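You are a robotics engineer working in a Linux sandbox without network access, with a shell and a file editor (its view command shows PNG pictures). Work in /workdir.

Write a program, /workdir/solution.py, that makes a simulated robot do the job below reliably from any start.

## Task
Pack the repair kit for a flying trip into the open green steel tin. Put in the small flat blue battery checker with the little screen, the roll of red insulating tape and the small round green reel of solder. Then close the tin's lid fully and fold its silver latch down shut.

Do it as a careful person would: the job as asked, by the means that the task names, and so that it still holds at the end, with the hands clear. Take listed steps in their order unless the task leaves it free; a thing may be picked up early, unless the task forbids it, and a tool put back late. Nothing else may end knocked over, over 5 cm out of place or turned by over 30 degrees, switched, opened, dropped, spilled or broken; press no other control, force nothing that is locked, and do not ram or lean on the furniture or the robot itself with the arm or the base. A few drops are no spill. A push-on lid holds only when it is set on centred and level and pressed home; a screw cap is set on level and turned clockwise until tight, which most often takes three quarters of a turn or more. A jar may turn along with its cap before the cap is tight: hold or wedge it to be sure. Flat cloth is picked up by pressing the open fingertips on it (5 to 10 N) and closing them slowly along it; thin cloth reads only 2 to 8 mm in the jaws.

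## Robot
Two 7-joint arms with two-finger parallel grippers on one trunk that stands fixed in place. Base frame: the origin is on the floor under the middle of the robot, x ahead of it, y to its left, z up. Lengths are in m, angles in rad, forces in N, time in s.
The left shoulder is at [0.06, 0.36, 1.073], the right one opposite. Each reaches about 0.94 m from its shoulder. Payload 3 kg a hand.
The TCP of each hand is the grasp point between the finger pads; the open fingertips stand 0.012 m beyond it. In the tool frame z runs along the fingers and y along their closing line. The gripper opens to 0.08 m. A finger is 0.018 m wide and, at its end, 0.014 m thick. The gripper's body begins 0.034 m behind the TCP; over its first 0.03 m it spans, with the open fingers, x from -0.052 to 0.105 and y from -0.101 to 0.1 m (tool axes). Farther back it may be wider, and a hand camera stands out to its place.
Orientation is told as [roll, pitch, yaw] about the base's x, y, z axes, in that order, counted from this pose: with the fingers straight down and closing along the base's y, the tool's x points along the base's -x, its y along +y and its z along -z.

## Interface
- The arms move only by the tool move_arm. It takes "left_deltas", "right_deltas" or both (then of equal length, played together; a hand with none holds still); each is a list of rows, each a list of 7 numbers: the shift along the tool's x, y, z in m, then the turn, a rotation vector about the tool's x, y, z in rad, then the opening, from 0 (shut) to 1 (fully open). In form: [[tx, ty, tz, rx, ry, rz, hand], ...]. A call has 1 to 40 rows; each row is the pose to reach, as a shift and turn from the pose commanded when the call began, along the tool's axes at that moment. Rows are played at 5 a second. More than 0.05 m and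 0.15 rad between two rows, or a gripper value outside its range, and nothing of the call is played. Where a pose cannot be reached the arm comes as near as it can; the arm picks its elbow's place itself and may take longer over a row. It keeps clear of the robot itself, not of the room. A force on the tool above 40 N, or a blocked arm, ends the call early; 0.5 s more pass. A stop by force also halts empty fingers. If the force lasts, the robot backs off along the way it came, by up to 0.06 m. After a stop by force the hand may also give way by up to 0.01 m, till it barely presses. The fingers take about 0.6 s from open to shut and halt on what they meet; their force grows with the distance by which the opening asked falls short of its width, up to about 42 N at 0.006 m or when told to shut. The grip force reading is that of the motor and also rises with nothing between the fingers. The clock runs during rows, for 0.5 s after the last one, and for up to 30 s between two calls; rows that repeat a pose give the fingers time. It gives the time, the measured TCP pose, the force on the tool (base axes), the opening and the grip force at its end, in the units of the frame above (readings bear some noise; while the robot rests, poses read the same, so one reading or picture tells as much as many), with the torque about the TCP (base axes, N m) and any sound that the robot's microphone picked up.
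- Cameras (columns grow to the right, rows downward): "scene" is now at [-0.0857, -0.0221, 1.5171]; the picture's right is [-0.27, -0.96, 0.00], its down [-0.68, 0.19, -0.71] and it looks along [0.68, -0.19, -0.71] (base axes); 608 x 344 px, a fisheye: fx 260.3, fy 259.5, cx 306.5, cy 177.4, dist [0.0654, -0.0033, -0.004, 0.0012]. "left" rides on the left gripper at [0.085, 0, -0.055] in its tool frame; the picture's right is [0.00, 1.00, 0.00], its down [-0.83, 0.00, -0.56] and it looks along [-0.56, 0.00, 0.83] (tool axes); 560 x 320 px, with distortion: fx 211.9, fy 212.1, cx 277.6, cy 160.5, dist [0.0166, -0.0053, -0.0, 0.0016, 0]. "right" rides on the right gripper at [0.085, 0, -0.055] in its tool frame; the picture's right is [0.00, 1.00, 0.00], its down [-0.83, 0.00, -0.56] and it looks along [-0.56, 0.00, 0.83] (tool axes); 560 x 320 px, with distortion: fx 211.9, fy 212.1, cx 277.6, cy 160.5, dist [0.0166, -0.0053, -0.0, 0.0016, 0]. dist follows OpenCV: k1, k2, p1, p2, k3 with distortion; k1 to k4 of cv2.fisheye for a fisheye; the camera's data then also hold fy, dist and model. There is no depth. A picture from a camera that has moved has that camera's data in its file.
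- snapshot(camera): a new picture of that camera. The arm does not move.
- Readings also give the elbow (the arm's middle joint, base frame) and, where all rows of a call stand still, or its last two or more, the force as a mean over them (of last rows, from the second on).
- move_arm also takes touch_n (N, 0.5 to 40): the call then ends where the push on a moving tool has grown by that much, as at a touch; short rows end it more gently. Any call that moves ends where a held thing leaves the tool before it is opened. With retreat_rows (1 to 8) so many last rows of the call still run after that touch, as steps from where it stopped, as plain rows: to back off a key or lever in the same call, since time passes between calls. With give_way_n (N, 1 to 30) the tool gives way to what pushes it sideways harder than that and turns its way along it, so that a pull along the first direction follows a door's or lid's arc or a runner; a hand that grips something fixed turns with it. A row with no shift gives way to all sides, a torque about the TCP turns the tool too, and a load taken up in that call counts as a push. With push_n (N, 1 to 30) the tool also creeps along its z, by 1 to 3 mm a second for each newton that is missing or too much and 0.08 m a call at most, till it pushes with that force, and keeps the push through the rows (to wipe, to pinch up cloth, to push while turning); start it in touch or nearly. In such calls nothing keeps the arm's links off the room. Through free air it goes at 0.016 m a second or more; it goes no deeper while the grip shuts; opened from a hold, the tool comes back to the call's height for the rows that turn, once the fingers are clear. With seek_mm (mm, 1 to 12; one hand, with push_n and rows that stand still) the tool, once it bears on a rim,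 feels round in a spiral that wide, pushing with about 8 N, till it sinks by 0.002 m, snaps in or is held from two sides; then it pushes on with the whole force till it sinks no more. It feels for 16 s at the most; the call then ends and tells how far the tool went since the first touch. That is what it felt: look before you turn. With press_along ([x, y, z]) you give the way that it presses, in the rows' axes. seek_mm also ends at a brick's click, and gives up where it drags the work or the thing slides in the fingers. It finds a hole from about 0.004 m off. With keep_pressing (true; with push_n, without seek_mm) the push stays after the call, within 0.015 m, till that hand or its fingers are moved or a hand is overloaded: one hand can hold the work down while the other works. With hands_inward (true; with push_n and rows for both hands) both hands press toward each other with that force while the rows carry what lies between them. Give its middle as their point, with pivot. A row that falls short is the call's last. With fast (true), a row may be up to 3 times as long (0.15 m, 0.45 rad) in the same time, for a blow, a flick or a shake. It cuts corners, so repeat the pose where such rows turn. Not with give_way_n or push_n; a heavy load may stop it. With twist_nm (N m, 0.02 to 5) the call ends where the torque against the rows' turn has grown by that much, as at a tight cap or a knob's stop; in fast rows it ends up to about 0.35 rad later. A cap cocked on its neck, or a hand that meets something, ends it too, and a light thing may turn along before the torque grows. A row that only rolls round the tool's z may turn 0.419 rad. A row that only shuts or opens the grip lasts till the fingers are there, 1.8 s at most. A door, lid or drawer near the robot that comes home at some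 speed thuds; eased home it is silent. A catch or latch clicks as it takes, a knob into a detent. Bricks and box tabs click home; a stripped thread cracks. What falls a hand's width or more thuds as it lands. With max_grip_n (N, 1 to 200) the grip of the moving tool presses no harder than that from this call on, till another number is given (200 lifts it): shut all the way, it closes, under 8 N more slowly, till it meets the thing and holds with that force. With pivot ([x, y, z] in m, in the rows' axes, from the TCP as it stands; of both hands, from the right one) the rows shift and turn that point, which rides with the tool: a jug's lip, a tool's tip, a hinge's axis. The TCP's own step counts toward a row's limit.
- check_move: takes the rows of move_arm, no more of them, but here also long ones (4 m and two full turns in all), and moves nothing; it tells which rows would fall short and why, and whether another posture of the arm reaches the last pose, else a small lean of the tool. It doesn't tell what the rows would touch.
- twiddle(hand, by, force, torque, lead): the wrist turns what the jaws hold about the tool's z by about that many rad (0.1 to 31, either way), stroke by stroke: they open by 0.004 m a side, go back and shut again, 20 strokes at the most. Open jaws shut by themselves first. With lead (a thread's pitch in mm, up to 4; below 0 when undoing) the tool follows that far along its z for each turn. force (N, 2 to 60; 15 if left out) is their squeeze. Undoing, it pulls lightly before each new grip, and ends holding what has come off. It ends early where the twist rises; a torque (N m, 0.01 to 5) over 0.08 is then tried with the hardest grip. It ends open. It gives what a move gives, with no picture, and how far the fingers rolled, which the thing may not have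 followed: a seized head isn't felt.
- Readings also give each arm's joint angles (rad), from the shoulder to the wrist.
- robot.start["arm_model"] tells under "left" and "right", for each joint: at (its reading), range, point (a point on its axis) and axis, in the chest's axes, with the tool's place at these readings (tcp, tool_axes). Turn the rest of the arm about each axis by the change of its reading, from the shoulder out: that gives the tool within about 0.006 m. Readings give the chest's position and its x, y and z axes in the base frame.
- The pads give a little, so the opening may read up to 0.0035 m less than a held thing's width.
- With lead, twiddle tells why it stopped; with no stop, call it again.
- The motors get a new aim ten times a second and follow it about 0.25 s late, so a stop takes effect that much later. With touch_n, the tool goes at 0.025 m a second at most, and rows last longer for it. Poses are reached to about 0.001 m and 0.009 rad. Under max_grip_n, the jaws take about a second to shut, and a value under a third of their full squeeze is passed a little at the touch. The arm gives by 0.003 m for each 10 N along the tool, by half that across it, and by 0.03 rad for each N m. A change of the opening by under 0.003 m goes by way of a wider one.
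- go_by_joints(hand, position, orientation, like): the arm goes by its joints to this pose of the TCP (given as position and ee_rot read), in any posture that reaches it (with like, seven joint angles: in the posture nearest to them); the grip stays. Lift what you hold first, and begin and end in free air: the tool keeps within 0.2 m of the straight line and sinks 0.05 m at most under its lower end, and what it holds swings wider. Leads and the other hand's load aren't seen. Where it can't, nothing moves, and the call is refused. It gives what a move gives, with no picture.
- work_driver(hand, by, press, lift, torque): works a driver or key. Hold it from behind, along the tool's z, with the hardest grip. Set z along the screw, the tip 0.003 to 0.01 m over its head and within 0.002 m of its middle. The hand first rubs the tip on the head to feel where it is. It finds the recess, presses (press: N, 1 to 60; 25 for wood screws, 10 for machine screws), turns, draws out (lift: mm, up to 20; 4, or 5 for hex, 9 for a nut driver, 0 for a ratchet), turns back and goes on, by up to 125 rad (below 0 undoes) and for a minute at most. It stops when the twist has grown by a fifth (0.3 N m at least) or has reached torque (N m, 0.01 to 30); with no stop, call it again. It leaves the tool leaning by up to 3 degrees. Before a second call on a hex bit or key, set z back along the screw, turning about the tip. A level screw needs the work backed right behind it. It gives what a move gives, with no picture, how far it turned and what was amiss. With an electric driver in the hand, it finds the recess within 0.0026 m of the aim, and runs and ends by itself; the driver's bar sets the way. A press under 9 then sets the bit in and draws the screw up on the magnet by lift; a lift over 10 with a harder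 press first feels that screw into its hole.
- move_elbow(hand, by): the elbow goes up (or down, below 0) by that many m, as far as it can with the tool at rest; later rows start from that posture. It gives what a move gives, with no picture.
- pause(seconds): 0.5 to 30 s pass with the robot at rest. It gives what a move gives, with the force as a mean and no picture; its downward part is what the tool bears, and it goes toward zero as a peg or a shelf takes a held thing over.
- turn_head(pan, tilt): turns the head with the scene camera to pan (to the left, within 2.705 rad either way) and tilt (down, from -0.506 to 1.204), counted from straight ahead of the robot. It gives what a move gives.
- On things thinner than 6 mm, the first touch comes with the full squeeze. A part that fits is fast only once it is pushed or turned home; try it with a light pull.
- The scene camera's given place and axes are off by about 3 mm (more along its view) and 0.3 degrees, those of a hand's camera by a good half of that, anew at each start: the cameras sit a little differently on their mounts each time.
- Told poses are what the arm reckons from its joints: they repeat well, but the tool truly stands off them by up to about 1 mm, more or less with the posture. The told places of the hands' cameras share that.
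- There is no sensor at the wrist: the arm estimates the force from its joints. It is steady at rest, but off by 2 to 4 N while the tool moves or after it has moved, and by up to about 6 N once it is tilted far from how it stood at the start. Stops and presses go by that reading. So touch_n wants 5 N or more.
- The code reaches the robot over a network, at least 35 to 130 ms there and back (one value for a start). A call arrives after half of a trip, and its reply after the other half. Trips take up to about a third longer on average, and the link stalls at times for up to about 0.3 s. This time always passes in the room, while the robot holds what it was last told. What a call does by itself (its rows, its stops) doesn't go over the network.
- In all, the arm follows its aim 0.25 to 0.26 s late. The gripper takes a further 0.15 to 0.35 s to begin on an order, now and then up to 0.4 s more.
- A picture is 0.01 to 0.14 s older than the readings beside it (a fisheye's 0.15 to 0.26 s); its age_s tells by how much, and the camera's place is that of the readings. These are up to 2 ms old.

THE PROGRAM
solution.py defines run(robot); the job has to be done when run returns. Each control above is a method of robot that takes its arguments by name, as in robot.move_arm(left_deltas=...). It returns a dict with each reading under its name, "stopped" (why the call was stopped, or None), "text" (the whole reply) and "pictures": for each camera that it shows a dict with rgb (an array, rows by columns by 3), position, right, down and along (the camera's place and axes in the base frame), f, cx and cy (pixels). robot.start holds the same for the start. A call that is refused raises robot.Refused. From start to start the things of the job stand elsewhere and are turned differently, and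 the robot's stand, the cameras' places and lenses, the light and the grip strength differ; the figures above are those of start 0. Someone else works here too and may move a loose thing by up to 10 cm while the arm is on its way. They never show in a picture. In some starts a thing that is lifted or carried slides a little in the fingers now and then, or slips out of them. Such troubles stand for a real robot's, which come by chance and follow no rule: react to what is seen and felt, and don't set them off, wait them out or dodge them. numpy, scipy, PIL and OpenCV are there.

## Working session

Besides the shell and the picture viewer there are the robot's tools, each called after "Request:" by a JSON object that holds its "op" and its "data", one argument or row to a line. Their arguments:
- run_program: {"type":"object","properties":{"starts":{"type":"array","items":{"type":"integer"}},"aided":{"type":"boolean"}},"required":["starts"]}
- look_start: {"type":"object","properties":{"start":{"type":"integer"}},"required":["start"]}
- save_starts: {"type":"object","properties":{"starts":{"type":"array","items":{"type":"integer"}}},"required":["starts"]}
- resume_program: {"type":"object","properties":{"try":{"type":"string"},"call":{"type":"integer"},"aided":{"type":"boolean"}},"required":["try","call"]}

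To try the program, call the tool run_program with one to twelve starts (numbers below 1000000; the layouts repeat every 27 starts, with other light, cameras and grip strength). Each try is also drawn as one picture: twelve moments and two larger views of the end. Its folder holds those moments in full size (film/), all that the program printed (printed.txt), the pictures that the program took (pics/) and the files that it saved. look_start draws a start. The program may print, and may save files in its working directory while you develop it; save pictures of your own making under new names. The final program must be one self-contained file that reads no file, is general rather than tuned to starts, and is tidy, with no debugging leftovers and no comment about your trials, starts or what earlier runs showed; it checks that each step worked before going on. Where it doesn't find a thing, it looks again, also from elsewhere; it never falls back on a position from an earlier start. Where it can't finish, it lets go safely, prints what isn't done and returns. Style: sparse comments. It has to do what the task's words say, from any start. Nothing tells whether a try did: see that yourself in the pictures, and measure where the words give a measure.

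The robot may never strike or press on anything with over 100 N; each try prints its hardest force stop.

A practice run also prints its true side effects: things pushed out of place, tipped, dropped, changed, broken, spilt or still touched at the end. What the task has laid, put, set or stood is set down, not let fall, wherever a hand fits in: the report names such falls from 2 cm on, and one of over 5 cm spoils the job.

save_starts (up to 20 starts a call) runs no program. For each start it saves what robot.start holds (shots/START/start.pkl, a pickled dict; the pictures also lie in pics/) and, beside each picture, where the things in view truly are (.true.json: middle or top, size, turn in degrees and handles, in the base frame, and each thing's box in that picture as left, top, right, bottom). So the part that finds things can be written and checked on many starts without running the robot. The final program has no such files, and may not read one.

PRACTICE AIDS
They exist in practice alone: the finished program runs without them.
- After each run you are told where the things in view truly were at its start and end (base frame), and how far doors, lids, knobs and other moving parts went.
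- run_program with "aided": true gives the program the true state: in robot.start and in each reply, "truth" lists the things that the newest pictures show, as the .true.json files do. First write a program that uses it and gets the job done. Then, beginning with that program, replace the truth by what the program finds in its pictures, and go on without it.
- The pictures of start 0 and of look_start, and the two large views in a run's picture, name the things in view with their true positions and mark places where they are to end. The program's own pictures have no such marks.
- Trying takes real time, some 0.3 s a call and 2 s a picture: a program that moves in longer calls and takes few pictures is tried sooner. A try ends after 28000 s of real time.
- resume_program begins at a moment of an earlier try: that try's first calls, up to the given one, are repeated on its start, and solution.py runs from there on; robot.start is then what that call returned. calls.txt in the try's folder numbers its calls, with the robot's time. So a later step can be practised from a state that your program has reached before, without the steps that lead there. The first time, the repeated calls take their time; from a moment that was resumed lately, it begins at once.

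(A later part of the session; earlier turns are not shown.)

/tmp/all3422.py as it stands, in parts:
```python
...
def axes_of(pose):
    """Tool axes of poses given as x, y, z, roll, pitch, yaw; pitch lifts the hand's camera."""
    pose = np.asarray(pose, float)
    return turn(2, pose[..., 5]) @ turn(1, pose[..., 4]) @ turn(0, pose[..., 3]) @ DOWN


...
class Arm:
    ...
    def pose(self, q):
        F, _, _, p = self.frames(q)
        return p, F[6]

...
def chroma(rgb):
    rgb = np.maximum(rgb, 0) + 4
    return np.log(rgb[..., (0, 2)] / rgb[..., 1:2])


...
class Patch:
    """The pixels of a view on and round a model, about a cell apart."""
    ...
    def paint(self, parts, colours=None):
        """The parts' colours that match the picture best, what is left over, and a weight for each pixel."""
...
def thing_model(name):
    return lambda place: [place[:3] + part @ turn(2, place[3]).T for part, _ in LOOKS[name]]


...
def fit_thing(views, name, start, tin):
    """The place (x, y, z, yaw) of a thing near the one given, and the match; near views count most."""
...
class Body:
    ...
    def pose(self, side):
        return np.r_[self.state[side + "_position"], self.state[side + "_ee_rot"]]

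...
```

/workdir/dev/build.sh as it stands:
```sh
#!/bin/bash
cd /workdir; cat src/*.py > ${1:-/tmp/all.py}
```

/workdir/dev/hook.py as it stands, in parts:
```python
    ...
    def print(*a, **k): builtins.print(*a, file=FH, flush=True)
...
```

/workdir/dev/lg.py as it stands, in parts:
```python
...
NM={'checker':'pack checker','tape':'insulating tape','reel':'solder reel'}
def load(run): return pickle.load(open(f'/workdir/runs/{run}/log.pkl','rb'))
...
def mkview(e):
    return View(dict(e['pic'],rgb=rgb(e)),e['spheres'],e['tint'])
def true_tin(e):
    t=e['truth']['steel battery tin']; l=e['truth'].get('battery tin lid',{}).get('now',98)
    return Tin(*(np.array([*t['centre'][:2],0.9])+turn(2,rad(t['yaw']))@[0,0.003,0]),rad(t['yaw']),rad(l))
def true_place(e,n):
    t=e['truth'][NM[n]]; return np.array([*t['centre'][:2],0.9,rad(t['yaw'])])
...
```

```bash
cd /workdir && ls runs/014_start4 && grep -n -A14 "> put_in" runs/014_start4/printed.txt | cut -c1-220 | head -90; grep "plan " runs/014_start*/printed.txt | cut -c1-200
```

```text
calls.txt
film
film.png
log.pkl
pics
printed.txt
solution.py
35:  > put_in ['checker'] sim=34 real=53
36-    view#8 left tint=[ 0.14 -0.15]
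37-    view#9 scene tint=[ 0.1  -0.12]
38-    fit_tin n=2 m=0.90 [ 0.669 -0.038  0.899  4.934  1.71 ] err(tin xyz)=[-0.1 -0.5 -0.8] -0.3 lid=98.0 latch=100.0
39-      35.9 move left rows=2 {'touch_n': 8} p=[0.6452, -0.0442, 1.0915] r=[0.0, -0.0, 13.0] F=[-1.0, -1.1, -0.8] w=0.0616  
40-      38.2 move left rows=26 {'touch_n': 8} p=[0.6451, -0.0429, 1.0598] r=[0.0, 0.0, 13.0] F=[-1.8, 0.6, 1.9] w=0.0616 stopped in row 8 (left hand): the force on the tool changed  
41-      39.4 move left rows=3  p=[0.6449, -0.0448, 1.0914] r=[-0.0, 0.0, 12.0] F=[-1.7, -0.2, -0.9] w=0.0616  
42-    view#10 left tint=[ 0.14 -0.15]
43-    view#11 scene tint=[ 0.09 -0.12]
44-    fit_tin n=2 m=0.90 [ 0.669 -0.039  0.899  4.933  1.71 ] err(tin xyz)=[ 0.1 -0.7 -0.8] -0.3 lid=98.0 latch=100.0
45-Trouble: the tin stands so that the hand does not fit in.
46-  > recover [] sim=39 real=63
47-      41.8 go_b left dq=0.01  p=[0.6414, 0.0924, 1.1508] r=[3.0, 1.0, -21.0] F=[-0.8, -0.5, -0.8] w=0.0616  
48-      44.1 go_b left dq=0.01  p=[0.6548, 0.3191, 1.0155] r=[0.0, 10.0, -67.0] F=[-1.9, -0.8, -0.3] w=0.0616  
49-  > set_down [] sim=44 real=68
--
83:  > put_in ['checker'] sim=85 real=131
84-    view#17 left tint=[ 0.14 -0.15]
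85-    view#18 scene tint=[ 0.09 -0.12]
86-    fit_tin n=2 m=0.90 [ 0.669 -0.039  0.899  4.934  1.71 ] err(tin xyz)=[ 0.2 -0.7 -0.8] -0.3 lid=98.0 latch=100.0
87-      86.7 move left rows=2 {'touch_n': 8} p=[0.6455, -0.044, 1.0915] r=[0.0, -0.0, 13.0] F=[-2.2, 0.1, -0.2] w=0.0616  
88-      89.2 move left rows=26 {'touch_n': 8} p=[0.6445, -0.0437, 1.0596] r=[0.0, -0.0, 12.0] F=[0.5, 1.2, 0.4] w=0.0616 stopped in row 9 (left hand): the force on the tool changed  
89-      90.5 move left rows=3  p=[0.6457, -0.0434, 1.0917] r=[-0.0, 0.0, 13.0] F=[-1.3, 0.4, -1.4] w=0.0616  
90-    view#19 left tint=[ 0.14 -0.15]
91-    view#20 scene tint=[ 0.09 -0.12]
92-    fit_tin n=2 m=0.90 [ 0.669 -0.038  0.899  4.934  1.71 ] err(tin xyz)=[-0.1 -0.7 -0.8] -0.3 lid=98.0 latch=100.0
93-Trouble: the tin stands so that the hand does not fit in.
94-  > recover [] sim=90 real=142
95-      93.6 go_b left dq=0.02  p=[0.6412, 0.0925, 1.1511] r=[3.0, 1.0, -21.0] F=[-1.6, -0.2, 0.0] w=0.0616  
96-      95.9 go_b left dq=0.04  p=[0.6537, 0.3183, 1.0162] r=[0.0, 10.0, -69.0] F=[-0.9, -0.1, -1.9] w=0.0616  
97-  > set_down [] sim=96 real=149
--
131:  > put_in ['checker'] sim=135 real=211
132-    view#26 left tint=[ 0.14 -0.15]
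133-    view#27 scene tint=[ 0.09 -0.12]
134-    fit_tin n=2 m=0.91 [ 0.669 -0.039  0.899  4.934  1.71 ] err(tin xyz)=[ 0.2 -0.7 -0.8] -0.3 lid=98.0 latch=100.0
135-      136.6 move left rows=2 {'touch_n': 8} p=[0.6447, -0.0441, 1.0917] r=[0.0, -0.0, 13.0] F=[-2.5, -0.1, -0.8] w=0.0616  
136-      139.1 move left rows=26 {'touch_n': 8} p=[0.6449, -0.0441, 1.0588] r=[-0.0, 0.0, 13.0] F=[-0.5, -1.6, 1.2] w=0.0616 stopped in row 9 (left hand): the force on the tool changed  
137-      140.3 move left rows=3  p=[0.644, -0.0441, 1.0917] r=[-0.0, 0.0, 13.0] F=[-0.5, 0.2, 0.0] w=0.0616  
138-    view#28 left tint=[ 0.14 -0.15]
139-    view#29 scene tint=[ 0.09 -0.12]
140-    fit_tin n=2 m=0.90 [ 0.669 -0.038  0.899  4.933  1.71 ] err(tin xyz)=[-0.  -0.7 -0.8] -0.3 lid=98.0 latch=100.0
141-Trouble: the tin stands so that the hand does not fit in.
142-  > recover [] sim=140 real=224
143-      142.7 go_b left dq=0.03  p=[0.6391, 0.0924, 1.1499] r=[3.0, 1.0, -21.0] F=[-1.4, 0.0, -0.1] w=0.0616  
144-      144.9 go_b left dq=0.00  p=[0.6527, 0.3178, 1.015] r=[-0.0, 10.0, -70.0] F=[-3.7, -0.1, -0.3] w=0.0616  
145-  > set_down [] sim=145 real=231
--
179:  > put_in ['checker'] sim=184 real=282
180-    view#35 left tint=[ 0.14 -0.15]
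181-    view#36 scene tint=[ 0.09 -0.12]
182-    fit_tin n=2 m=0.90 [ 0.669 -0.039  0.899  4.934  1.71 ] err(tin xyz)=[ 0.  -0.9 -0.8] -0.3 lid=98.0 latch=100.0
183-      185.8 move left rows=2 {'touch_n': 8} p=[0.6455, -0.0433, 1.0914] r=[0.0, 0.0, 13.0] F=[-0.8, 0.2, -1.0] w=0.0616  
184-      188.2 move left rows=26 {'touch_n': 8} p=[0.645, -0.0437, 1.0591] r=[0.0, 0.0, 13.0] F=[-2.7, 0.4, 1.7] w=0.0616 stopped in row 9 (left hand): the force on the tool changed  
185-      189.4 move left rows=3  p=[0.6445, -0.0444, 1.0913] r=[0.0, 0.0, 13.0] F=[-3.6, 0.4, -0.3] w=0.0616  
186-    view#37 left tint=[ 0.14 -0.15]
187-    view#38 scene tint=[ 0.09 -0.12]
188-    fit_tin n=2 m=0.90 [ 0.669 -0.038  0.899  4.934  1.71 ] err(tin xyz)=[-0.  -0.9 -0.8] -0.3 lid=98.0 latch=100.0
189-Trouble: the tin stands so that the hand does not fit in.
190-  > recover [] sim=189 real=293
191-      192.0 go_b left dq=0.06  p=[0.6391, 0.0922, 1.1505] r=[3.0, 1.0, -21.0] F=[-1.3, 1.5, -0.5] w=0.0616  
192-      194.4 go_b left dq=0.02  p=[0.6503, 0.3169, 1.0155] r=[0.0, 10.0, -71.0] F=[-2.1, -0.3, -0.1] w=0.0616  
193-  > set_down [] sim=194 real=300
--
228:  > put_in ['checker'] sim=237 real=354
229-    view#44 left tint=[ 0.14 -0.15]
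230-    view#45 scene tint=[ 0.1  -0.12]
231-    fit_tin n=2 m=0.93 [ 0.669 -0.039  0.899  4.934  1.71 ] err(tin xyz)=[ 0.2 -0.9 -0.8] -0.3 lid=98.0 latch=100.0
232-      238.9 move left rows=2 {'touch_n': 8} p=[0.6456, -0.0435, 1.0852] r=[0.0, 3.0, 13.0] F=[0.8, 0.4, 0.2] w=0.0616  
233-      244.3 move left rows=24 {'touch_n': 8} p=[0.6464, -0.0434, 0.9719] r=[0.0, 3.0, 13.0] F=[-0.6, 0.6, 1.6] w=0.0616  
234-      247.3 move left rows=12 {'touch_n': 7} p=[0.6462, -0.0431, 0.9518] r=[0.0, 3.0, 13.0] F=[-0.4, 1.3, 0.4] w=0.0616  
235-      248.9 move left rows=3  p=[0.6462, -0.0431, 0.9518] r=[0.0, 3.0, 13.0] F=[-0.6, 1.0, 1.9] w=0.08  
236-      250.9 move left rows=7  p=[0.6456, -0.0432, 1.0849] r=[0.0, 3.0, 13.0] F=[-2.5, 0.8, -0.7] w=0.08  
237-  > peek ['checker', 'left'] sim=251 real=371
238-      252.3 move left rows=4  p=[0.68, -0.0356, 1.1243] r=[0.0, 3.0, 13.0] F=[-1.6, -1.0, 0.1] w=0.08  
239-    view#46 left tint=[ 0.14 -0.15]
240-  > lies_in_tin ['checker'] sim=252 real=373
241-    in tin True pile=[-0.    -0.012  0.023] true=[-0.001 -0.014  0.018] [np.float64(0.44)]
242-  > recover [] sim=252 real=373
--
264:  > put_in ['tape'] sim=278 real=404
265-    view#49 right tint=[ 0.14 -0.14]
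266-    view#50 scene tint=[ 0.08 -0.11]
267-    fit_tin n=2 m=0.91 [ 0.67  -0.04   0.899  4.931  1.71 ] err(tin xyz)=[ 1.6 -0.2 -0.8] -0.5 lid=98.0 latch=100.0
268-      279.1 move right rows=2 {'touch_n': 8} p=[0.6575, -0.0427, 1.0804] r=[0.0, -0.0, 13.0] F=[-0.1, -0.6, -0.7] w=0.0592  
269-      284.1 move right rows=22 {'touch_n': 8} p=[0.6576, -0.0428, 0.9749] r=[0.0, -0.0, 13.0] F=[-0.6, -0.1, 2.6] w=0.0592  
270-      287.4 move right rows=14 {'touch_n': 7} p=[0.6577, -0.0429, 0.9556] r=[0.0, -0.0, 13.0] F=[-1.0, -1.4, 1.9] w=0.0592 stopped in row 13 (right hand): the force on the tool change 
271-      289.0 move right rows=3  p=[0.6577, -0.043, 0.9556] r=[0.0, -0.0, 13.0] F=[-0.5, -2.3, 1.2] w=0.08  
272-      290.8 move right rows=6  p=[0.6566, -0.0424, 1.0804] r=[-0.0, -0.0, 13.0] F=[-0.8, -1.3, 1.4] w=0.08  
273-  > peek ['tape', 'right'] sim=291 real=421
runs/014_start0/printed.txt:    plan left c=4.3 fall=0.022 drop=0.011 grasp=[  0. -10. 324.] goal=[ 0.    -0.032  0.052] [ 0.  9. 96.] hops=3 spot=None
runs/014_start0/printed.txt:    plan right c=2.1 fall=0.017 drop=0.016 grasp=[ 0.  0. 90.] goal=[ 0.    -0.015  0.056] [ 0. -3. 97.] hops=1 spot=None
runs/014_start0/printed.txt:    plan right c=2.2 fall=0.017 drop=0.016 grasp=[ 0.  0. 90.] goal=[-0.    -0.015  0.056] [ 0. -3. 96.] hops=1 spot=None
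runs/014_start0/printed.txt:    plan right c=1.3 fall=0.003 drop=0.002 grasp=[0. 0. 0.] goal=[ 0.    -0.015  0.061] [ 0. -3. 97.] hops=1 spot=None
runs/014_start0/printed.txt:    plan right c=1.3 fall=0.003 drop=0.002 grasp=[0. 0. 0.] goal=[ 0.    -0.015  0.061] [ 0. -3. 96.] hops=1 spot=None
runs/014_start12/printed.txt:    plan left c=2.8 fall=0.029 drop=0.028 grasp=[ 0.  0. 12.] goal=[ 0.    -0.023  0.052] [  0.   3. 315.] hops=2 spot=None
runs/014_start12/printed.txt:    plan left c=4.3 fall=0.026 drop=0.021 grasp=[  0.   0. 186.] goal=[ 0.    -0.019  0.052] [  0.   9. 315.] hops=2 spot=None
runs/014_start12/printed.txt:    plan right c=3.3 fall=0.017 drop=0.017 grasp=[  0.   0. 345.] goal=[-0.    -0.013  0.056] [  0.   0. 315.] hops=2 spot=None
runs/014_start12/printed.txt:    plan right c=1.8 fall=0.003 drop=0.003 grasp=[  0.   0. 345.] goal=[ 0.    -0.013  0.061] [  0.   0. 315.] hops=3 spot=None
runs/014_start16/printed.txt:    plan left c=4.4 fall=0.030 drop=0.030 grasp=[  0.   0. 297.] goal=[ 0.    -0.025  0.052] [  0.   0. 287.] hops=1 spot=None
runs/014_start16/printed.txt:    plan left c=4.4 fall=0.030 drop=0.030 grasp=[  0.   0. 297.] goal=[-0.    -0.025  0.052] [  0.   0. 287.] hops=1 spot=None
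runs/014_start16/printed.txt:    plan left c=4.5 fall=0.030 drop=0.030 grasp=[  0.   0. 295.] goal=[-0.    -0.025  0.052] [  0.   0. 287.] hops=1 spot=None
runs/014_start16/printed.txt:    plan left c=4.4 fall=0.030 drop=0.030 grasp=[  0.   0. 295.] goal=[-0.    -0.025  0.052] [  0.   0. 286.] hops=1 spot=None
runs/014_start16/printed.txt:    plan left c=4.4 fall=0.030 drop=0.030 grasp=[  0.   0. 295.] goal=[-0.    -0.025  0.052] [  0.   0. 287.] hops=1 spot=None
runs/014_start16/printed.txt:    plan left c=4.4 fall=0.030 drop=0.030 grasp=[  0.   0. 294.] goal=[-0.    -0.025  0.052] [  0.   0. 286.] hops=1 spot=None
runs/014_start16/printed.txt:    plan right c=3.9 fall=0.032 drop=0.032 grasp=[  0.   0. 345.] goal=[ 0.    -0.025  0.052] [  0.   0. 287.] hops=3 spot=None
runs/014_start16/printed.txt:    plan right c=3.7 fall=0.014 drop=0.006 grasp=[  0.  38. 270.] goal=[-0.    -0.025  0.052] [  0.   0. 287.] hops=4 spot=None
runs/014_start16/printed.txt:    plan left c=3.0 fall=0.003 drop=0.003 grasp=[  0.   0. 293.] goal=[ 0.    -0.025  0.066] [  0.   0. 287.] hops=1 spot=None
runs/014_start16/printed.txt:    plan left c=3.5 fall=0.004 drop=0.003 grasp=[  0.   0. 113.] goal=[-0.    -0.021  0.066] [  0.  -3. 286.] hops=2 spot=None
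runs/014_start16/printed.txt:    plan left c=3.5 fall=0.004 drop=0.003 grasp=[  0.   0. 113.] goal=[-0.    -0.021  0.066] [  0.  -3. 286.] hops=2 spot=None
runs/014_start16/printed.txt:    plan left c=3.5 fall=0.004 drop=0.003 grasp=[  0.   0. 113.] goal=[-0.    -0.021  0.066] [  0.  -3. 286.] hops=2 spot=None
runs/014_start16/printed.txt:    plan left c=3.5 fall=0.004 drop=0.003 grasp=[  0.   0. 113.] goal=[-0.    -0.021  0.066] [  0.  -3. 286.] hops=2 spot=None
runs/014_start16/printed.txt:    plan left c=3.5 fall=0.004 drop=0.003 grasp=[  0.   0. 113.] goal=[ 0.    -0.021  0.066] [  0.  -3. 286.] hops=2 spot=None
runs/014_start17/printed.txt:    plan left c=8.0 fall=0.002 drop=0.002 grasp=[  0. -10. 184.] goal=[ 0.204 -0.155  0.02 ] [ -0. -10. -46.] hops=1 spot=[0.79068687 0.3167812  0.89626943 0.76103384]
runs/014_start17/printed.txt:    plan left c=7.9 fall=0.002 drop=0.002 grasp=[  0. -10. 184.] goal=[ 0.204 -0.155  0.02 ] [ -0. -10. -46.] hops=1 spot=[0.79095001 0.31689063 0.89626943 0.76244035]
runs/014_start17/printed.txt:    plan left c=7.9 fall=0.002 drop=0.002 grasp=[  0. -10. 184.] goal=[ 0.203 -0.156  0.02 ] [ -0. -10. -46.] hops=1 spot=[0.7906728  0.3171808  0.89626943 0.76324957]
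runs/014_start17/printed.txt:    plan left c=9.3 fall=0.002 drop=0.002 grasp=[  0. -10. 184.] goal=[ 0.203 -0.156  0.02 ] [ -0. -10. -46.] hops=1 spot=[0.79111587 0.31669611 0.89626943 0.76326498]
runs/014_start17/printed.txt:    plan left c=8.0 fall=0.002 drop=0.002 grasp=[  0. -10. 184.] goal=[ 0.203 -0.156  0.02 ] [ -0. -10. -46.] hops=1 spot=[0.79082426 0.31691339 0.89626943 0.76363048]
runs/014_start17/printed.txt:    plan left c=9.1 fall=0.002 drop=0.002 grasp=[  0. -10. 184.] goal=[ 0.204 -0.155  0.02 ] [ -0. -10. -46.] hops=1 spot=[0.79093271 0.31688436 0.89626943 0.76201347]
runs/014_start17/printed.txt:    plan left c=9.1 fall=0.002 drop=0.002 grasp=[  0. -10. 184.] goal=[ 0.204 -0.155  0.02 ] [ -0. -10. -46.] hops=1 spot=[0.79093271 0.31688436 0.89626943 0.76201347]
runs/014_start17/printed.txt:    plan left c=8.4 fall=0.002 drop=0.002 grasp=[  0. -10. 184.] goal=[ 0.204 -0.155  0.02 ] [ -0. -10. -46.] hops=1 spot=[0.79078808 0.31668161 0.89626943 0.76112334]
runs/014_start17/printed.txt:    plan left c=11.4 fall=0.002 drop=0.002 grasp=[  0. -10. 184.] goal=[ 0.204 -0.155  0.02 ] [ -0. -10. -46.] hops=1 spot=[0.79085002 0.31670233 0.89626943 0.76056635]
runs/014_start17/printed.txt:    plan left c=8.0 fall=0.002 drop=0.002 grasp=[  0. -10. 184.] goal=[ 0.204 -0.155  0.02 ] [ -0. -10. -47.] hops=1 spot=[0.79103279 0.3168433  0.89626943 0.75891259]
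runs/014_start17/printed.txt:    plan left c=8.6 fall=0.002 drop=0.002 grasp=[  0. -10. 184.] goal=[ 0.204 -0.155  0.02 ] [ -0. -10. -46.] hops=1 spot=[0.79100083 0.31667762 0.89626943 0.76069743]
runs/014_start17/printed.txt:    plan left c=9.2 fall=0.002 drop=0.002 grasp=[  0. -10. 184.] goal=[ 0.204 -0.155  0.02 ] [ -0. -10. -47.] hops=1 spot=[0.79093599 0.31668206 0.89626943 0.75871166]
runs/014_start2/printed.txt:    plan left c=4.9 fall=0.029 drop=0.028 grasp=[ 0.  0. 82.] goal=[-0.    -0.023  0.052] [  0.   3. 460.] hops=2 spot=None
runs/014_start2/printed.txt:    plan left c=5.9 fall=0.029 drop=0.028 grasp=[ 0.  0. 85.] goal=[-0.    -0.023  0.052] [  0.   3. 460.] hops=2 spot=None
runs/014_start2/printed.txt:    plan right c=1.9 fall=0.013 drop=0.013 grasp=[ 0.  0. 75.] goal=[ 0.    -0.025  0.052] [  0.   0. 460.] hops=2 spot=None
runs/014_start2/printed.txt:    plan right c=1.0 fall=0.003 drop=0.003 grasp=[ 0.  0. 45.] goal=[ 0.    -0.025  0.061] [  0.   0. 460.] hops=2 spot=None
runs/014_start22/printed.txt:    plan right c=6.0 fall=0.032 drop=0.011 grasp=[ -0.  38. -74.] goal=[ 0.    -0.025  0.052] [  0.   0. 102.] hops=3 spot=None
runs/014_start22/printed.txt:    plan right c=1.9 fall=0.017 drop=0.016 grasp=[ 0.  0. 60.] goal=[-0.    -0.015  0.056] [  0.  -3. 102.] hops=2 spot=None
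runs/014_start22/printed.txt:    plan right c=1.3 fall=0.003 drop=0.002 grasp=[ 0.  0. 75.] goal=[ 0.    -0.015  0.061] [  0.  -3. 102.] hops=2 spot=None
runs/014_start24/printed.txt:    plan left c=3.6 fall=0.022 drop=0.010 grasp=[  0. -20. 188.] goal=[-0.    -0.025  0.052] [  0.   0. 244.] hops=2 spot=None
runs/014_start24/printed.txt:    plan left c=3.7 fall=0.030 drop=0.029 grasp=[  0.   0. 185.] goal=[-0.004 -0.025  0.052] [  4.   0. 244.] hops=2 spot=None
runs/014_start24/printed.txt:    plan left c=4.2 fall=0.025 drop=0.021 grasp=[  0. -20. 285.] goal=[-0.    -0.013  0.064] [  0.  -9. 245.] hops=3 spot=None
runs/014_start24/printed.txt:    plan left c=4.3 fall=0.025 drop=0.021 grasp=[  0. -20. 285.] goal=[ 0.    -0.013  0.064] [  0.  -9. 245.] hops=4 spot=None
runs/014_start24/printed.txt:    plan left c=4.2 fall=0.017 drop=0.012 grasp=[  0. -20. 330.] goal=[ 0.    -0.016  0.056] [  0.  -6. 244.] hops=3 spot=None
runs/014_start24/printed.txt:    plan right c=3.2 fall=0.002 drop=0.002 grasp=[  0. -20. 105.] goal=[ 0.158 -0.147  0.018] [  0. -20.  75.] hops=2 spot=[0.62744894 0.22863812 0.90179151 2.70070617]
runs/014_start24/printed.txt:    plan left c=1.6 fall=0.003 drop=0.002 grasp=[  0.   0. 270.] goal=[ 0.    -0.021  0.061] [  0.  -3. 245.] hops=2 spot=None
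runs/014_start24/printed.txt:    plan left c=1.6 fall=0.003 drop=0.002 grasp=[  0.   0. 285.] goal=[ 0.    -0.021  0.061] [  0.  -3. 245.] hops=2 spot=None
runs/014_start26/printed.txt:    plan left c=3.5 fall=0.026 drop=0.020 grasp=[  0.  10. 373.] goal=[-0.    -0.025  0.052] [  0.   0. 295.] hops=2 spot=None
runs/014_start26/printed.txt:    plan left c=4.4 fall=0.032 drop=0.032 grasp=[  0.   0. 270.] goal=[ 0.    -0.025  0.052] [  0.   0. 295.] hops=2 spot=None
runs/014_start26/printed.txt:    plan left c=3.5 fall=0.013 drop=0.009 grasp=[ 0. 20. 45.] goal=[ 0.    -0.025  0.052] [  0.   0. 295.] hops=2 spot=None
runs/014_start26/printed.txt:    plan left c=3.1 fall=0.013 drop=0.011 grasp=[  0. -10. 180.] goal=[-0.    -0.025  0.052] [  0.   0. 295.] hops=3 spot=None
runs/014_start26/printed.txt:    plan left c=3.1 fall=0.013 drop=0.011 grasp=[  0. -10. 180.] goal=[ 0.    -0.025  0.052] [  0.   0. 295.] hops=3 spot=None
runs/014_start26/printed.txt:    plan left c=3.1 fall=0.013 drop=0.011 grasp=[  0. -10. 180.] goal=[ 0.    -0.025  0.052] [  0.   0. 295.] hops=3 spot=None
runs/014_start26/printed.txt:    plan left c=3.1 fall=0.013 drop=0.011 grasp=[  0. -10. 180.] goal=[ 0.    -0.025  0.052] [  0.   0. 295.] hops=3 spot=None
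runs/014_start26/printed.txt:    plan left c=3.1 fall=0.013 drop=0.011 grasp=[  0. -10. 180.] goal=[-0.    -0.025  0.052] [  0.   0. 295.] hops=3 spot=None
runs/014_start26/printed.txt:    plan left c=3.1 fall=0.013 drop=0.011 grasp=[  0. -10. 180.] goal=[ 0.    -0.025  0.052] [  0.   0. 295.] hops=3 spot=None
runs/014_start26/printed.txt:    plan left c=3.1 fall=0.013 drop=0.011 grasp=[  0. -10. 180.] goal=[-0.    -0.025  0.052] [  0.   0. 295.] hops=3 spot=None
runs/014_start26/printed.txt:    plan left c=3.1 fall=0.013 drop=0.011 grasp=[  0. -10. 180.] goal=[-0.    -0.025  0.052] [  0.   0. 295.] hops=3 spot=None
runs/014_start26/printed.txt:    plan left c=3.1 fall=0.013 drop=0.011 grasp=[  0. -10. 180.] goal=[-0.    -0.025  0.052] [  0.   0. 295.] hops=3 spot=None
runs/014_start26/printed.txt:    plan left c=3.1 fall=0.013 drop=0.011 grasp=[  0. -10. 180.] goal=[-0.    -0.025  0.052] [  0.   0. 295.] hops=3 spot=None
runs/014_start26/printed.txt:    plan left c=3.1 fall=0.013 drop=0.011 grasp=[  0. -10. 180.] goal=[ 0.    -0.025  0.052] [  0.   0. 295.] hops=3 spot=None
runs/014_start3/printed.txt:    plan left c=5.8 fall=0.026 drop=0.005 grasp=[  0.  38. 155.] goal=[ 0.    -0.007  0.06 ] [  0.   0. 451.] hops=4 spot=None
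runs/014_start3/printed.txt:    plan left c=1.6 fall=0.013 drop=0.011 grasp=[ 0.  0. 30.] goal=[-0.    -0.021  0.052] [  0.   6. 452.] hops=2 spot=None
runs/014_start3/printed.txt:    plan left c=1.0 fall=0.003 drop=0.002 grasp=[ 0.  0. 60.] goal=[ 0.    -0.023  0.061] [  0.   3. 452.] hops=2 spot=None
runs/014_start3/printed.txt:    plan left c=1.9 fall=0.007 drop=0.003 grasp=[  0. -20.  75.] goal=[-0.    -0.021  0.065] [  0.  -3. 452.] hops=2 spot=None
runs/014_start4/printed.txt:    plan left c=3.3 fall=0.026 drop=0.020 grasp=[ -0.  10. -68.] goal=[-0.    -0.025  0.052] [  0.   0. 373.] hops=2 spot=None
runs/014_start4/printed.txt:    plan left c=3.3 fall=0.026 drop=0.020 grasp=[ -0.  10. -69.] goal=[ 0.    -0.025  0.052] [  0.   0. 373.] hops=2 spot=None
runs/014_start4/printed.txt:    plan left c=3.3 fall=0.026 drop=0.020 grasp=[ -0.  10. -70.] goal=[-0.    -0.025  0.052] [  0.   0. 373.] hops=2 spot=None
runs/014_start4/printed.txt:    plan left c=3.3 fall=0.026 drop=0.020 grasp=[ -0.  10. -71.] goal=[ 0.    -0.025  0.052] [  0.   0. 373.] hops=2 spot=None
runs/014_start4/printed.txt:    plan left c=3.5 fall=0.029 drop=0.028 grasp=[  0.   0. 108.] goal=[-0.    -0.023  0.052] [  0.   3. 373.] hops=3 spot=None
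runs/014_start4/printed.txt:    plan right c=1.9 fall=0.017 drop=0.017 grasp=[0. 0. 0.] goal=[ 0.    -0.013  0.056] [  0.   0. 373.] hops=2 spot=None
runs/014_start4/printed.txt:    plan right c=1.1 fall=0.003 drop=0.003 grasp=[  0.   0. 330.] goal=[ 0.    -0.013  0.061] [  0.   0. 373.] hops=2 spot=None
runs/014_start7/printed.txt:    plan left c=2.9 fall=0.030 drop=0.030 grasp=[ -0.   0. -17.] goal=[-0.    -0.025  0.052] [  0.   0. 277.] hops=2 spot=None
runs/014_start7/printed.txt:    plan left c=2.7 fall=0.028 drop=0.022 grasp=[ -0. -10. -56.] goal=[ 0.    -0.025  0.052] [  0.   0. 278.] hops=2 spot=None
runs/014_start7/printed.txt:    plan right c=3.0 fall=0.013 drop=0.011 grasp=[  0.   0. 255.] goal=[ 0.    -0.021  0.052] [  0.   6. 278.] hops=2 spot=None
runs/014_start7/printed.txt:    plan right c=3.1 fall=0.013 drop=0.011 grasp=[  0.   0. 255.] goal=[-0.    -0.021  0.052] [  0.   6. 278.] hops=3 spot=None
runs/014_start7/printed.txt:    plan right c=3.1 fall=0.013 drop=0.011 grasp=[  0.   0. 345.] goal=[-0.    -0.021  0.052] [  0.   6. 278.] hops=3 spot=None
runs/014_start7/printed.txt:    plan right c=2.3 fall=0.003 drop=0.002 grasp=[  0.   0. 300.] goal=[-0.    -0.023  0.061] [  0.   3. 278.] hops=4 spot=None
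runs/014_start8/printed.txt:    plan left c=5.3 fall=0.033 drop=0.022 grasp=[ -0. -10.  -3.] goal=[ 0.008 -0.017  0.06 ] [ -8.   3. 416.] hops=3 spot=None
runs/014_start8/printed.txt:    plan left c=5.3 fall=0.033 drop=0.022 grasp=[ -0. -10.  -3.] goal=[ 0.008 -0.017  0.06 ] [ -8.   3. 416.] hops=3 spot=None
runs/014_start8/printed.txt:    plan left c=5.3 fall=0.033 drop=0.022 grasp=[ -0. -10.  -2.] goal=[ 0.008 -0.017  0.06 ] [ -8.   3. 416.] hops=3 spot=None
runs/014_start8/printed.txt:    plan left c=5.4 fall=0.031 drop=0.018 grasp=[ -0. -20.  -2.] goal=[ 0.008 -0.015  0.06 ] [ -8.  -3. 416.] hops=3 spot=None
runs/014_start8/printed.txt:    plan left c=5.3 fall=0.031 drop=0.018 grasp=[ -0. -20.  -1.] goal=[ 0.008 -0.015  0.06 ] [ -8.  -3. 416.] hops=2 spot=None
runs/014_start8/printed.txt:    plan left c=5.4 fall=0.031 drop=0.018 grasp=[ -0. -20.  -2.] goal=[ 0.008 -0.015  0.06 ] [ -8.  -3. 416.] hops=3 spot=None
runs/014_start8/printed.txt:    plan right c=2.9 fall=0.032 drop=0.032 grasp=[ 0.  0. 75.] goal=[ 0.    -0.025  0.052] [  0.   0. 416.] hops=2 spot=None
runs/014_start8/printed.txt:    plan right c=1.4 fall=0.013 drop=0.013 grasp=[ 0.  0. 90.] goal=[-0.    -0.025  0.052] [  0.   0. 416.] hops=2 spot=None
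runs/014_start8/printed.txt:    plan left c=2.8 fall=0.003 drop=0.000 grasp=[-0.  0. -3.] goal=[ 0.007 -0.025  0.066] [ -8.   0. 416.] hops=2 spot=None
```

```bash
cd /workdir && python3 dev/lg.py cols 2>/dev/null; python3 dev/lg.py 2 014_start4:6,7,8,9,44,49 && sed -n 18,36p runs/014_start4/printed.txt | cut -c1-200; cat > /tmp/t.py <<'E'
exec(open('/workdir/dev/lg.py').read().split("if __name__")[0])
for r in ['014_start%d'%s for s in (0,2,3,4,7,8,12,16,22,24,26)]+['013_start1']:
    L=load(r)
    for k,e in enumerate(L):
        if e['held'] and e['cam']!='scene':
            n=e['held'][0]; pl=e['held'][1]; pose=e['poses'][pl['side']]; t=e['truth'][NM[n]]
            R=axes_of(pose); c=(np.array(t['centre'])-pose[:3])@R
            print(r,k,n,'true in tool',(c*1000).round(1),'planned',(pl['load'].mean(0)*1000).round(1),t['size'],'yaw',t['yaw'],np.degrees(pose[5]).round())
E
python3 /tmp/t.py
```

```text
    plan left c=3.3 fall=0.026 drop=0.020 grasp=[ -0.  10. -68.] goal=[-0.    -0.025  0.052] [  0.   0. 373.] hops=2 spot=None
  > take ['checker'] sim=6 real=29
  > park ['right'] sim=6 real=29
      17.7 go_b left dq=0.06  p=[0.5423, 0.4188, 1.2448] r=[2.0, 5.0, -32.0] F=[-2.8, -1.2, -1.1] w=0.08  
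      19.2 go_b left dq=0.02  p=[0.6546, 0.3191, 1.0158] r=[0.0, 10.0, -67.0] F=[-0.4, -0.6, 0.0] w=0.08  
    view#6 left tint=[ 0.1  -0.11]
    fit_checker n=1 m=1.00 [0.638 0.354 0.899 0.37 ] err=[-1.2 -1. ] -1 true=[0.639, 0.355, 0.913]
    fit_checker n=1 m=1.00 [0.638 0.354 0.899 0.37 ] err=[-1.2 -1. ] -1 true=[0.639, 0.355, 0.913]
      22.8 move left rows=12 {'touch_n': 8} p=[0.6484, 0.3252, 0.9663] r=[0.0, 10.0, -69.0] F=[-2.6, -1.3, 0.2] w=0.08  
    view#7 left tint=[ 0.1  -0.11]
    fit_checker n=1 m=1.00 [0.638 0.354 0.899 0.365] err=[-1.2 -1. ] -1 true=[0.639, 0.355, 0.913]
    fit_checker n=1 m=1.00 [0.638 0.354 0.899 0.365] err=[-1.2 -1. ] -1 true=[0.639, 0.355, 0.913]
      26.6 move left rows=12 {'touch_n': 8} p=[0.6456, 0.3337, 0.9171] r=[0.0, 10.0, -69.0] F=[-2.1, -1.5, 0.3] w=0.08  
      28.6 move left rows=5  p=[0.6456, 0.3336, 0.9172] r=[0.0, 10.0, -69.0] F=[-2.5, -1.4, 0.2] w=0.0616  
      30.4 move left rows=6  p=[0.6547, 0.3187, 1.0156] r=[-0.0, 10.0, -68.0] F=[-2.1, 0.4, -0.6] w=0.0616  
      33.1 go_b left dq=0.03  p=[0.6344, 0.1026, 1.1308] r=[-6.0, 1.0, 6.0] F=[-1.6, 1.3, 0.3] w=0.0616  
      34.5 go_b left dq=0.02  p=[0.645, -0.0454, 1.0919] r=[0.0, -0.0, 12.0] F=[-0.6, -0.4, -0.2] w=0.0616  
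  > put_in ['checker'] sim=34 real=53
    view#8 left tint=[ 0.14 -0.15]
014_start0 8 checker true in tool [-17.8  -0.3   6.3] planned [-23.2   0.   12.2] [0.062, 0.088, 0.027] yaw 7.0 96.0
014_start0 18 tape true in tool [-0.8 -0.   5.9] planned [-0.  0.  6.] [0.062, 0.062, 0.019] yaw -152.0 97.0
014_start2 10 checker true in tool [-12.4   0.5   8.6] planned [-12.   0.   8.] [0.062, 0.088, 0.027] yaw -170.0 100.0
014_start2 15 tape true in tool [1.4 0.7 7.9] planned [0. 0. 6.] [0.062, 0.062, 0.019] yaw 132.0 100.0
014_start2 20 reel true in tool [0.2 0.7 9.1] planned [0. 0. 6.] [0.048, 0.048, 0.022] yaw 22.0 100.0
014_start3 8 checker true in tool [14.   0.4 17.5] planned [12.4 -0.  19.8] [0.062, 0.088, 0.027] yaw -179.0 91.0
014_start3 13 tape true in tool [-1.3 -0.   6.8] planned [ 0. -0.  6.] [0.062, 0.062, 0.019] yaw -125.0 91.0
014_start3 20 reel true in tool [7.8 0.2 2.2] planned [2.1 0.  5.6] [0.048, 0.048, 0.022] yaw 69.0 92.0
014_start4 8 checker true in tool [20.5 -0.2  7.9] planned [20.3  0.  11.7] [0.062, 0.088, 0.027] yaw 103.0 12.0
014_start4 10 checker true in tool [20.1  1.2  7.4] planned [20.3  0.  11.7] [0.062, 0.088, 0.027] yaw 103.0 12.0
014_start4 17 checker true in tool [21.9  0.7  8.4] planned [20.3  0.  11.7] [0.062, 0.088, 0.027] yaw 102.0 13.0
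014_start4 19 checker true in tool [22.1  0.5  7.8] planned [20.3  0.  11.7] [0.062, 0.088, 0.027] yaw 103.0 13.0
014_start4 26 checker true in tool [21.6  0.8  8. ] planned [20.3  0.  11.7] [0.062, 0.088, 0.027] yaw 102.0 12.0
014_start4 28 checker true in tool [21.3  0.9  7.7] planned [20.3  0.  11.7] [0.062, 0.088, 0.027] yaw 102.0 13.0
014_start4 35 checker true in tool [20.8  0.4  7.7] planned [20.3  0.  11.7] [0.062, 0.088, 0.027] yaw 103.0 13.0
014_start4 37 checker true in tool [20.8  0.9  7.3] planned [20.3  0.  11.7] [0.062, 0.088, 0.027] yaw 103.0 13.0
014_start4 44 checker true in tool [-9.9  0.9  4. ] planned [-12.   0.   8.] [0.062, 0.088, 0.027] yaw -78.0 13.0
014_start4 49 tape true in tool [-1.6 -0.4  6.1] planned [0. 0. 6.] [0.062, 0.062, 0.019] yaw 57.0 13.0
014_start4 54 reel true in tool [-0.4  0.2  5.1] planned [-0.  0.  6.] [0.048, 0.048, 0.022] yaw -32.0 12.0
014_start7 13 checker true in tool [-12.8  -1.   10.6] planned [-10.4   0.   10. ] [0.062, 0.088, 0.027] yaw 7.0 -82.0
014_start7 28 tape true in tool [ 1.2  0.8 17.1] planned [-0. -0.  6.] [0.062, 0.062, 0.019] yaw 173.0 -82.0
014_start7 33 reel true in tool [-0.1 -0.6  7.3] planned [-0. -0.  6.] [0.048, 0.048, 0.022] yaw -75.0 -82.0
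014_start8 8 checker true in tool [-23.1  -0.   10.3] planned [-23.2   0.   12.2] [0.062, 0.088, 0.027] yaw 147.0 56.0
014_start8 15 checker true in tool [-24.4   0.9  12.4] planned [-23.2   0.   12.2] [0.062, 0.088, 0.027] yaw 147.0 56.0
014_start8 22 checker true in tool [-23.2  -0.1  10.7] planned [-23.2   0.   12.2] [0.062, 0.088, 0.027] yaw 146.0 56.0
014_start8 29 checker true in tool [-20.6  -0.2  15.9] planned [-20.8   0.   16.1] [0.062, 0.088, 0.027] yaw 146.0 56.0
014_start8 36 checker true in tool [-20.9   0.6  15.1] planned [-20.8  -0.   16.1] [0.062, 0.088, 0.027] yaw 146.0 56.0
014_start8 43 checker true in tool [-21.4   1.   16.1] planned [-20.8   0.   16.1] [0.062, 0.088, 0.027] yaw 146.0 56.0
014_start8 47 tape true in tool [-5.8  1.7  8.4] planned [0. 0. 6.] [0.062, 0.062, 0.019] yaw 162.0 56.0
014_start8 52 reel true in tool [-7.5 -0.   6.3] planned [0. 0. 6.] [0.048, 0.048, 0.022] yaw 68.0 56.0
014_start8 57 checker true in tool [-12.2  -0.5   8.1] planned [-12.   0.   8.] [0.062, 0.088, 0.027] yaw 146.0 56.0
014_start12 13 checker true in tool [-28.1   0.1   7.8] planned [-25.  -0.   8.] [0.062, 0.088, 0.027] yaw -135.0 -46.0
014_start12 18 tape true in tool [-4.  -0.3 10.6] planned [-0.  0.  6.] [0.062, 0.062, 0.019] yaw 153.0 -45.0
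014_start12 23 reel true in tool [-4.8  0.2  8.1] planned [0. 0. 6.] [0.048, 0.048, 0.022] yaw 35.0 -45.0
014_start16 8 checker true in tool [22.   0.3  7.5] planned [22.  0.  8.] [0.062, 0.088, 0.027] yaw -163.0 -73.0
014_start16 10 checker true in tool [22.4 -0.2  5.6] planned [22.  0.  8.] [0.062, 0.088, 0.027] yaw -163.0 -73.0
014_start16 17 checker true in tool [22.2  0.3  7.1] planned [22.  0.  8.] [0.062, 0.088, 0.027] yaw -164.0 -74.0
014_start16 19 checker true in tool [22.7 -0.5  5.1] planned [22.  0.  8.] [0.062, 0.088, 0.027] yaw -163.0 -73.0
014_start16 26 checker true in tool [22.3 -0.3  6.6] planned [22.  0.  8.] [0.062, 0.088, 0.027] yaw -164.0 -73.0
014_start16 28 checker true in tool [21.9  0.4  2.3] planned [22.  0.  8.] [0.062, 0.088, 0.027] yaw -163.0 -73.0
014_start16 35 checker true in tool [22.   0.3  7.5] planned [22.  0.  8.] [0.062, 0.088, 0.027] yaw -164.0 -74.0
014_start16 37 checker true in tool [22.   0.5  0.9] planned [22.  0.  8.] [0.062, 0.088, 0.027] yaw -163.0 -73.0
014_start16 44 checker true in tool [22.8 -0.4  6.9] planned [22. -0.  8.] [0.062, 0.088, 0.027] yaw -163.0 -73.0
014_start16 46 checker true in tool [21.6  0.3  6.7] planned [22. -0.  8.] [0.062, 0.088, 0.027] yaw -163.0 -73.0
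014_start16 53 checker true in tool [21.8  0.4  6.8] planned [22.  0.  8.] [0.062, 0.088, 0.027] yaw -163.0 -73.0
014_start16 55 checker true in tool [22.5 -0.5  4.2] planned [22.  0.  8.] [0.062, 0.088, 0.027] yaw -163.0 -73.0
014_start16 59 tape true in tool [-2.1  0.3  8.1] planned [-0.  0.  6.] [0.062, 0.062, 0.019] yaw -155.0 -73.0
014_start16 64 reel true in tool [-4.9  0.2  7.2] planned [-3.7  0.   4.7] [0.048, 0.048, 0.022] yaw 158.0 -73.0
014_start16 69 checker true in tool [21.7 -0.3  7.5] planned [22.  0.  8.] [0.062, 0.088, 0.027] yaw -163.0 -73.0
014_start16 71 checker true in tool [21.6  0.   5.6] planned [22.  0.  8.] [0.062, 0.088, 0.027] yaw -164.0 -74.0
014_start22 8 checker true in tool [-1.2  0.1  4.6] planned [-4.9  0.   6.3] [0.062, 0.088, 0.027] yaw -162.0 102.0
014_start22 10 checker true in tool [-1.5  0.2  4.7] planned [-4.9  0.   6.3] [0.062, 0.088, 0.027] yaw -162.0 102.0
014_start22 15 tape true in tool [-0.2 -0.6  6.4] planned [-0.  0.  6.] [0.062, 0.062, 0.019] yaw 62.0 102.0
014_start22 20 reel true in tool [-1.2 -0.2  5.5] planned [ 0. -0.  6.] [0.048, 0.048, 0.022] yaw -63.0 102.0
014_start24 13 checker true in tool [-11.5   0.5   6.5] planned [-12.   0.   8.] [0.062, 0.088, 0.027] yaw 154.0 -116.0
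014_start24 28 tape true in tool [1.6 0.3 8.2] planned [ 2.1 -0.   5.6] [0.062, 0.062, 0.019] yaw 108.0 -116.0
014_start24 37 reel true in tool [-0.2 -0.2  8. ] planned [-0. -0.  6.] [0.048, 0.048, 0.022] yaw 13.0 -115.0
014_start26 50 tape true in tool [0.7 0.3 8.5] planned [-0.  0.  6.] [0.062, 0.062, 0.019] yaw -68.0 -65.0
013_start1 8 checker true in tool [-13.6  -0.1   7.2] planned [-12.   0.   8.] [0.062, 0.088, 0.027] yaw 86.0 -3.0
013_start1 13 tape true in tool [-1.2  0.7  9.1] planned [-0.  0.  6.] [0.062, 0.062, 0.019] yaw -39.0 -4.0
013_start1 18 reel true in tool [-0.7 -0.2  7. ] planned [ 0. -0.  6.] [0.048, 0.048, 0.022] yaw 134.0 -4.0
```

View /tmp/s.png

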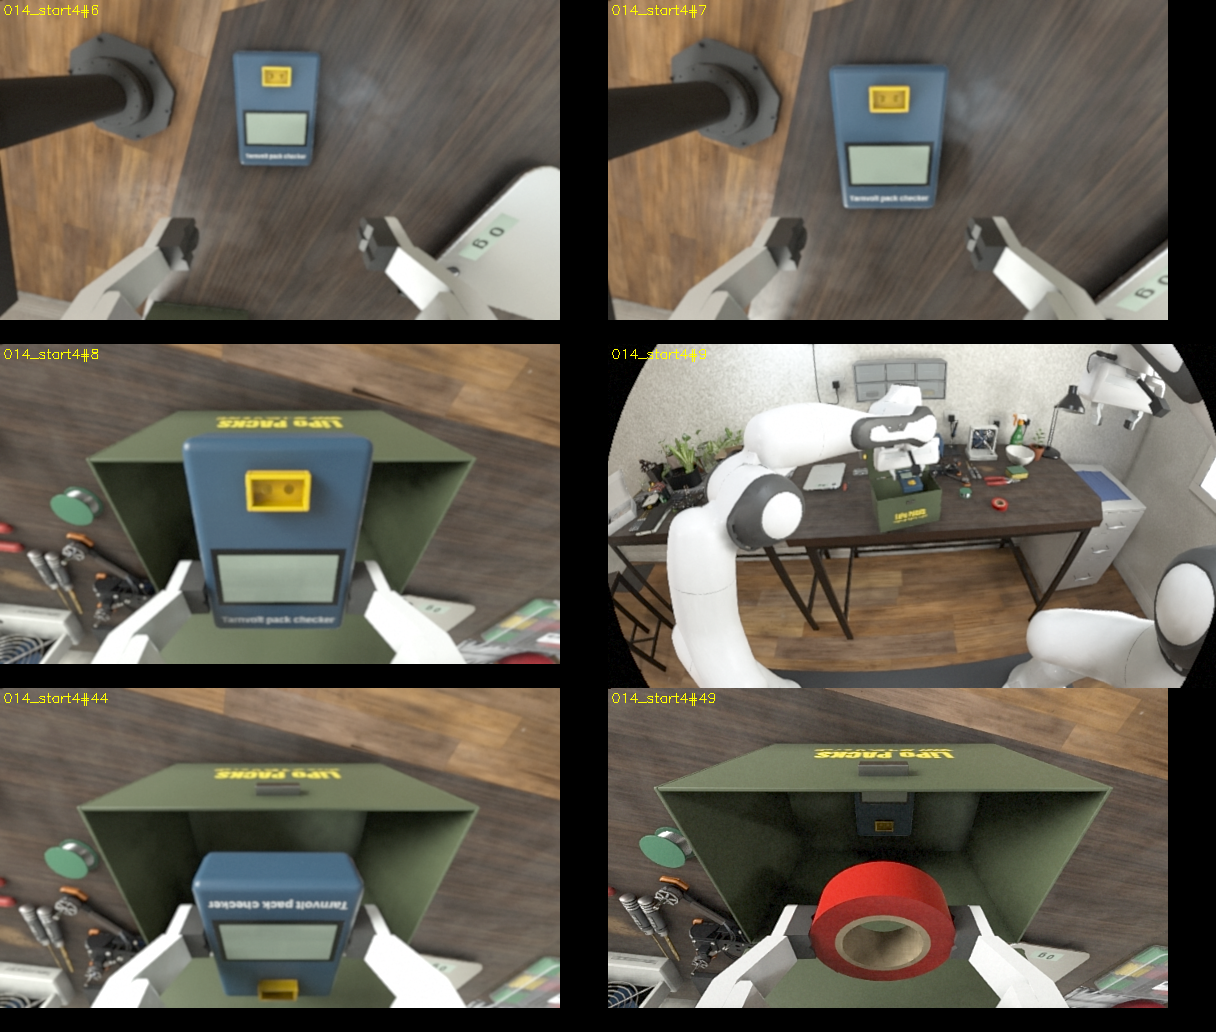

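```bash
cd /workdir && python3 dev/lg.py 3 014_start16:97 014_start17:6 014_start24:16,17 014_start26:58,143 && cat > /tmp/t.py <<'E'
exec(open('/workdir/dev/lg.py').read().split("if __name__")[0])
for r,k in (('16',97),('17',6),('24',16),('24',17),('26',58),('26',143)):
    e=load('014_start'+r)[k]; v=mkview(e); tin=true_tin(e)
    for n in NM:
        if NM[n] not in e['truth']: continue
        p=true_place(e,n)
        if np.linalg.norm(p[:3]-v.eye)>0.3: continue
        model=thing_model(n); q,m=fit_thing([v],n,p,tin)
        patch=Patch(v,v.rgb,model(q)[:1],0.002,0.011,tin)
        if len(patch.rays)<40: continue
        c,rest,_=patch.paint(model(q)); 
        print(r,k,n,'m',round(m,2),'err',((q-p)[:2]*1000).round(1),'share',round(patch.share,2),'tint',v.tint.round(2),'light',round(v.bench_light),'\n',c.round(),(chroma(c)-v.tint).round(2).tolist())
E
python3 /tmp/t.py
```

```text
16 97 checker m 0.41 err [0.3 3.2] share 1.0 tint [ 0.12 -0.09] light 48 
 [[ 52.  44.  38.]
 [ 19.  32.  45.]
 [ 48.  59.  71.]
 [ 91. 105. 120.]
 [133. 147. 130.]
 [113.  85.  17.]] [[0.04, -0.05], [-0.58, 0.42], [-0.32, 0.27], [-0.25, 0.22], [-0.21, -0.03], [0.15, -1.33]]
17 6 checker m 0.25 err [ 0.8 -3.6] share 1.0 tint [ 0.17 -0.15] light 56 
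 [[ 78.  66.  56.]
 [ 19.  29.  37.]
 [ 64.  78.  91.]
 [ 99. 108. 114.]
 [154. 162. 136.]
 [122.  91.  27.]] [[-0.0, -0.01], [-0.53, 0.35], [-0.35, 0.29], [-0.24, 0.2], [-0.22, -0.02], [0.12, -0.98]]
24 16 tape m 0.59 err [0.1 1.9] share 1.0 tint [ 0.06 -0.1 ] light 42 
 [[ 43.  39.  36.]
 [ 41.   2.   1.]
 [132.  47.  44.]
 [110.  99.  76.]
 [ 30.  27.  19.]] [[0.03, 0.03], [1.99, -0.11], [0.93, 0.05], [0.04, -0.16], [0.04, -0.2]]
24 17 tape m 0.09 err [0.4 0.6] share 1.0 tint [ 0.05 -0.09] light 44 
 [[ 59.  55.  52.]
 [ 45.   3.   1.]
 [130.  58.  56.]
 [109.  95.  73.]
 [ 51.  46.  33.]] [[0.02, 0.03], [1.93, -0.12], [0.73, 0.06], [0.07, -0.16], [0.05, -0.21]]
26 58 reel m 0.1 err [ 6.4 -2.2] share 1.0 tint [ 0.13 -0.11] light 34 
 [[26. 24. 20.]
 [14. 18. 13.]
 [26. 44. 32.]] [[-0.05, -0.03], [-0.29, -0.1], [-0.61, -0.18]]
26 143 reel m 0.27 err [ 4.1 -0.9] share 1.0 tint [ 0.13 -0.11] light 34 
 [[25. 22. 19.]
 [15. 21. 16.]
 [25. 44. 31.]] [[-0.01, -0.03], [-0.42, -0.12], [-0.63, -0.2]]
```

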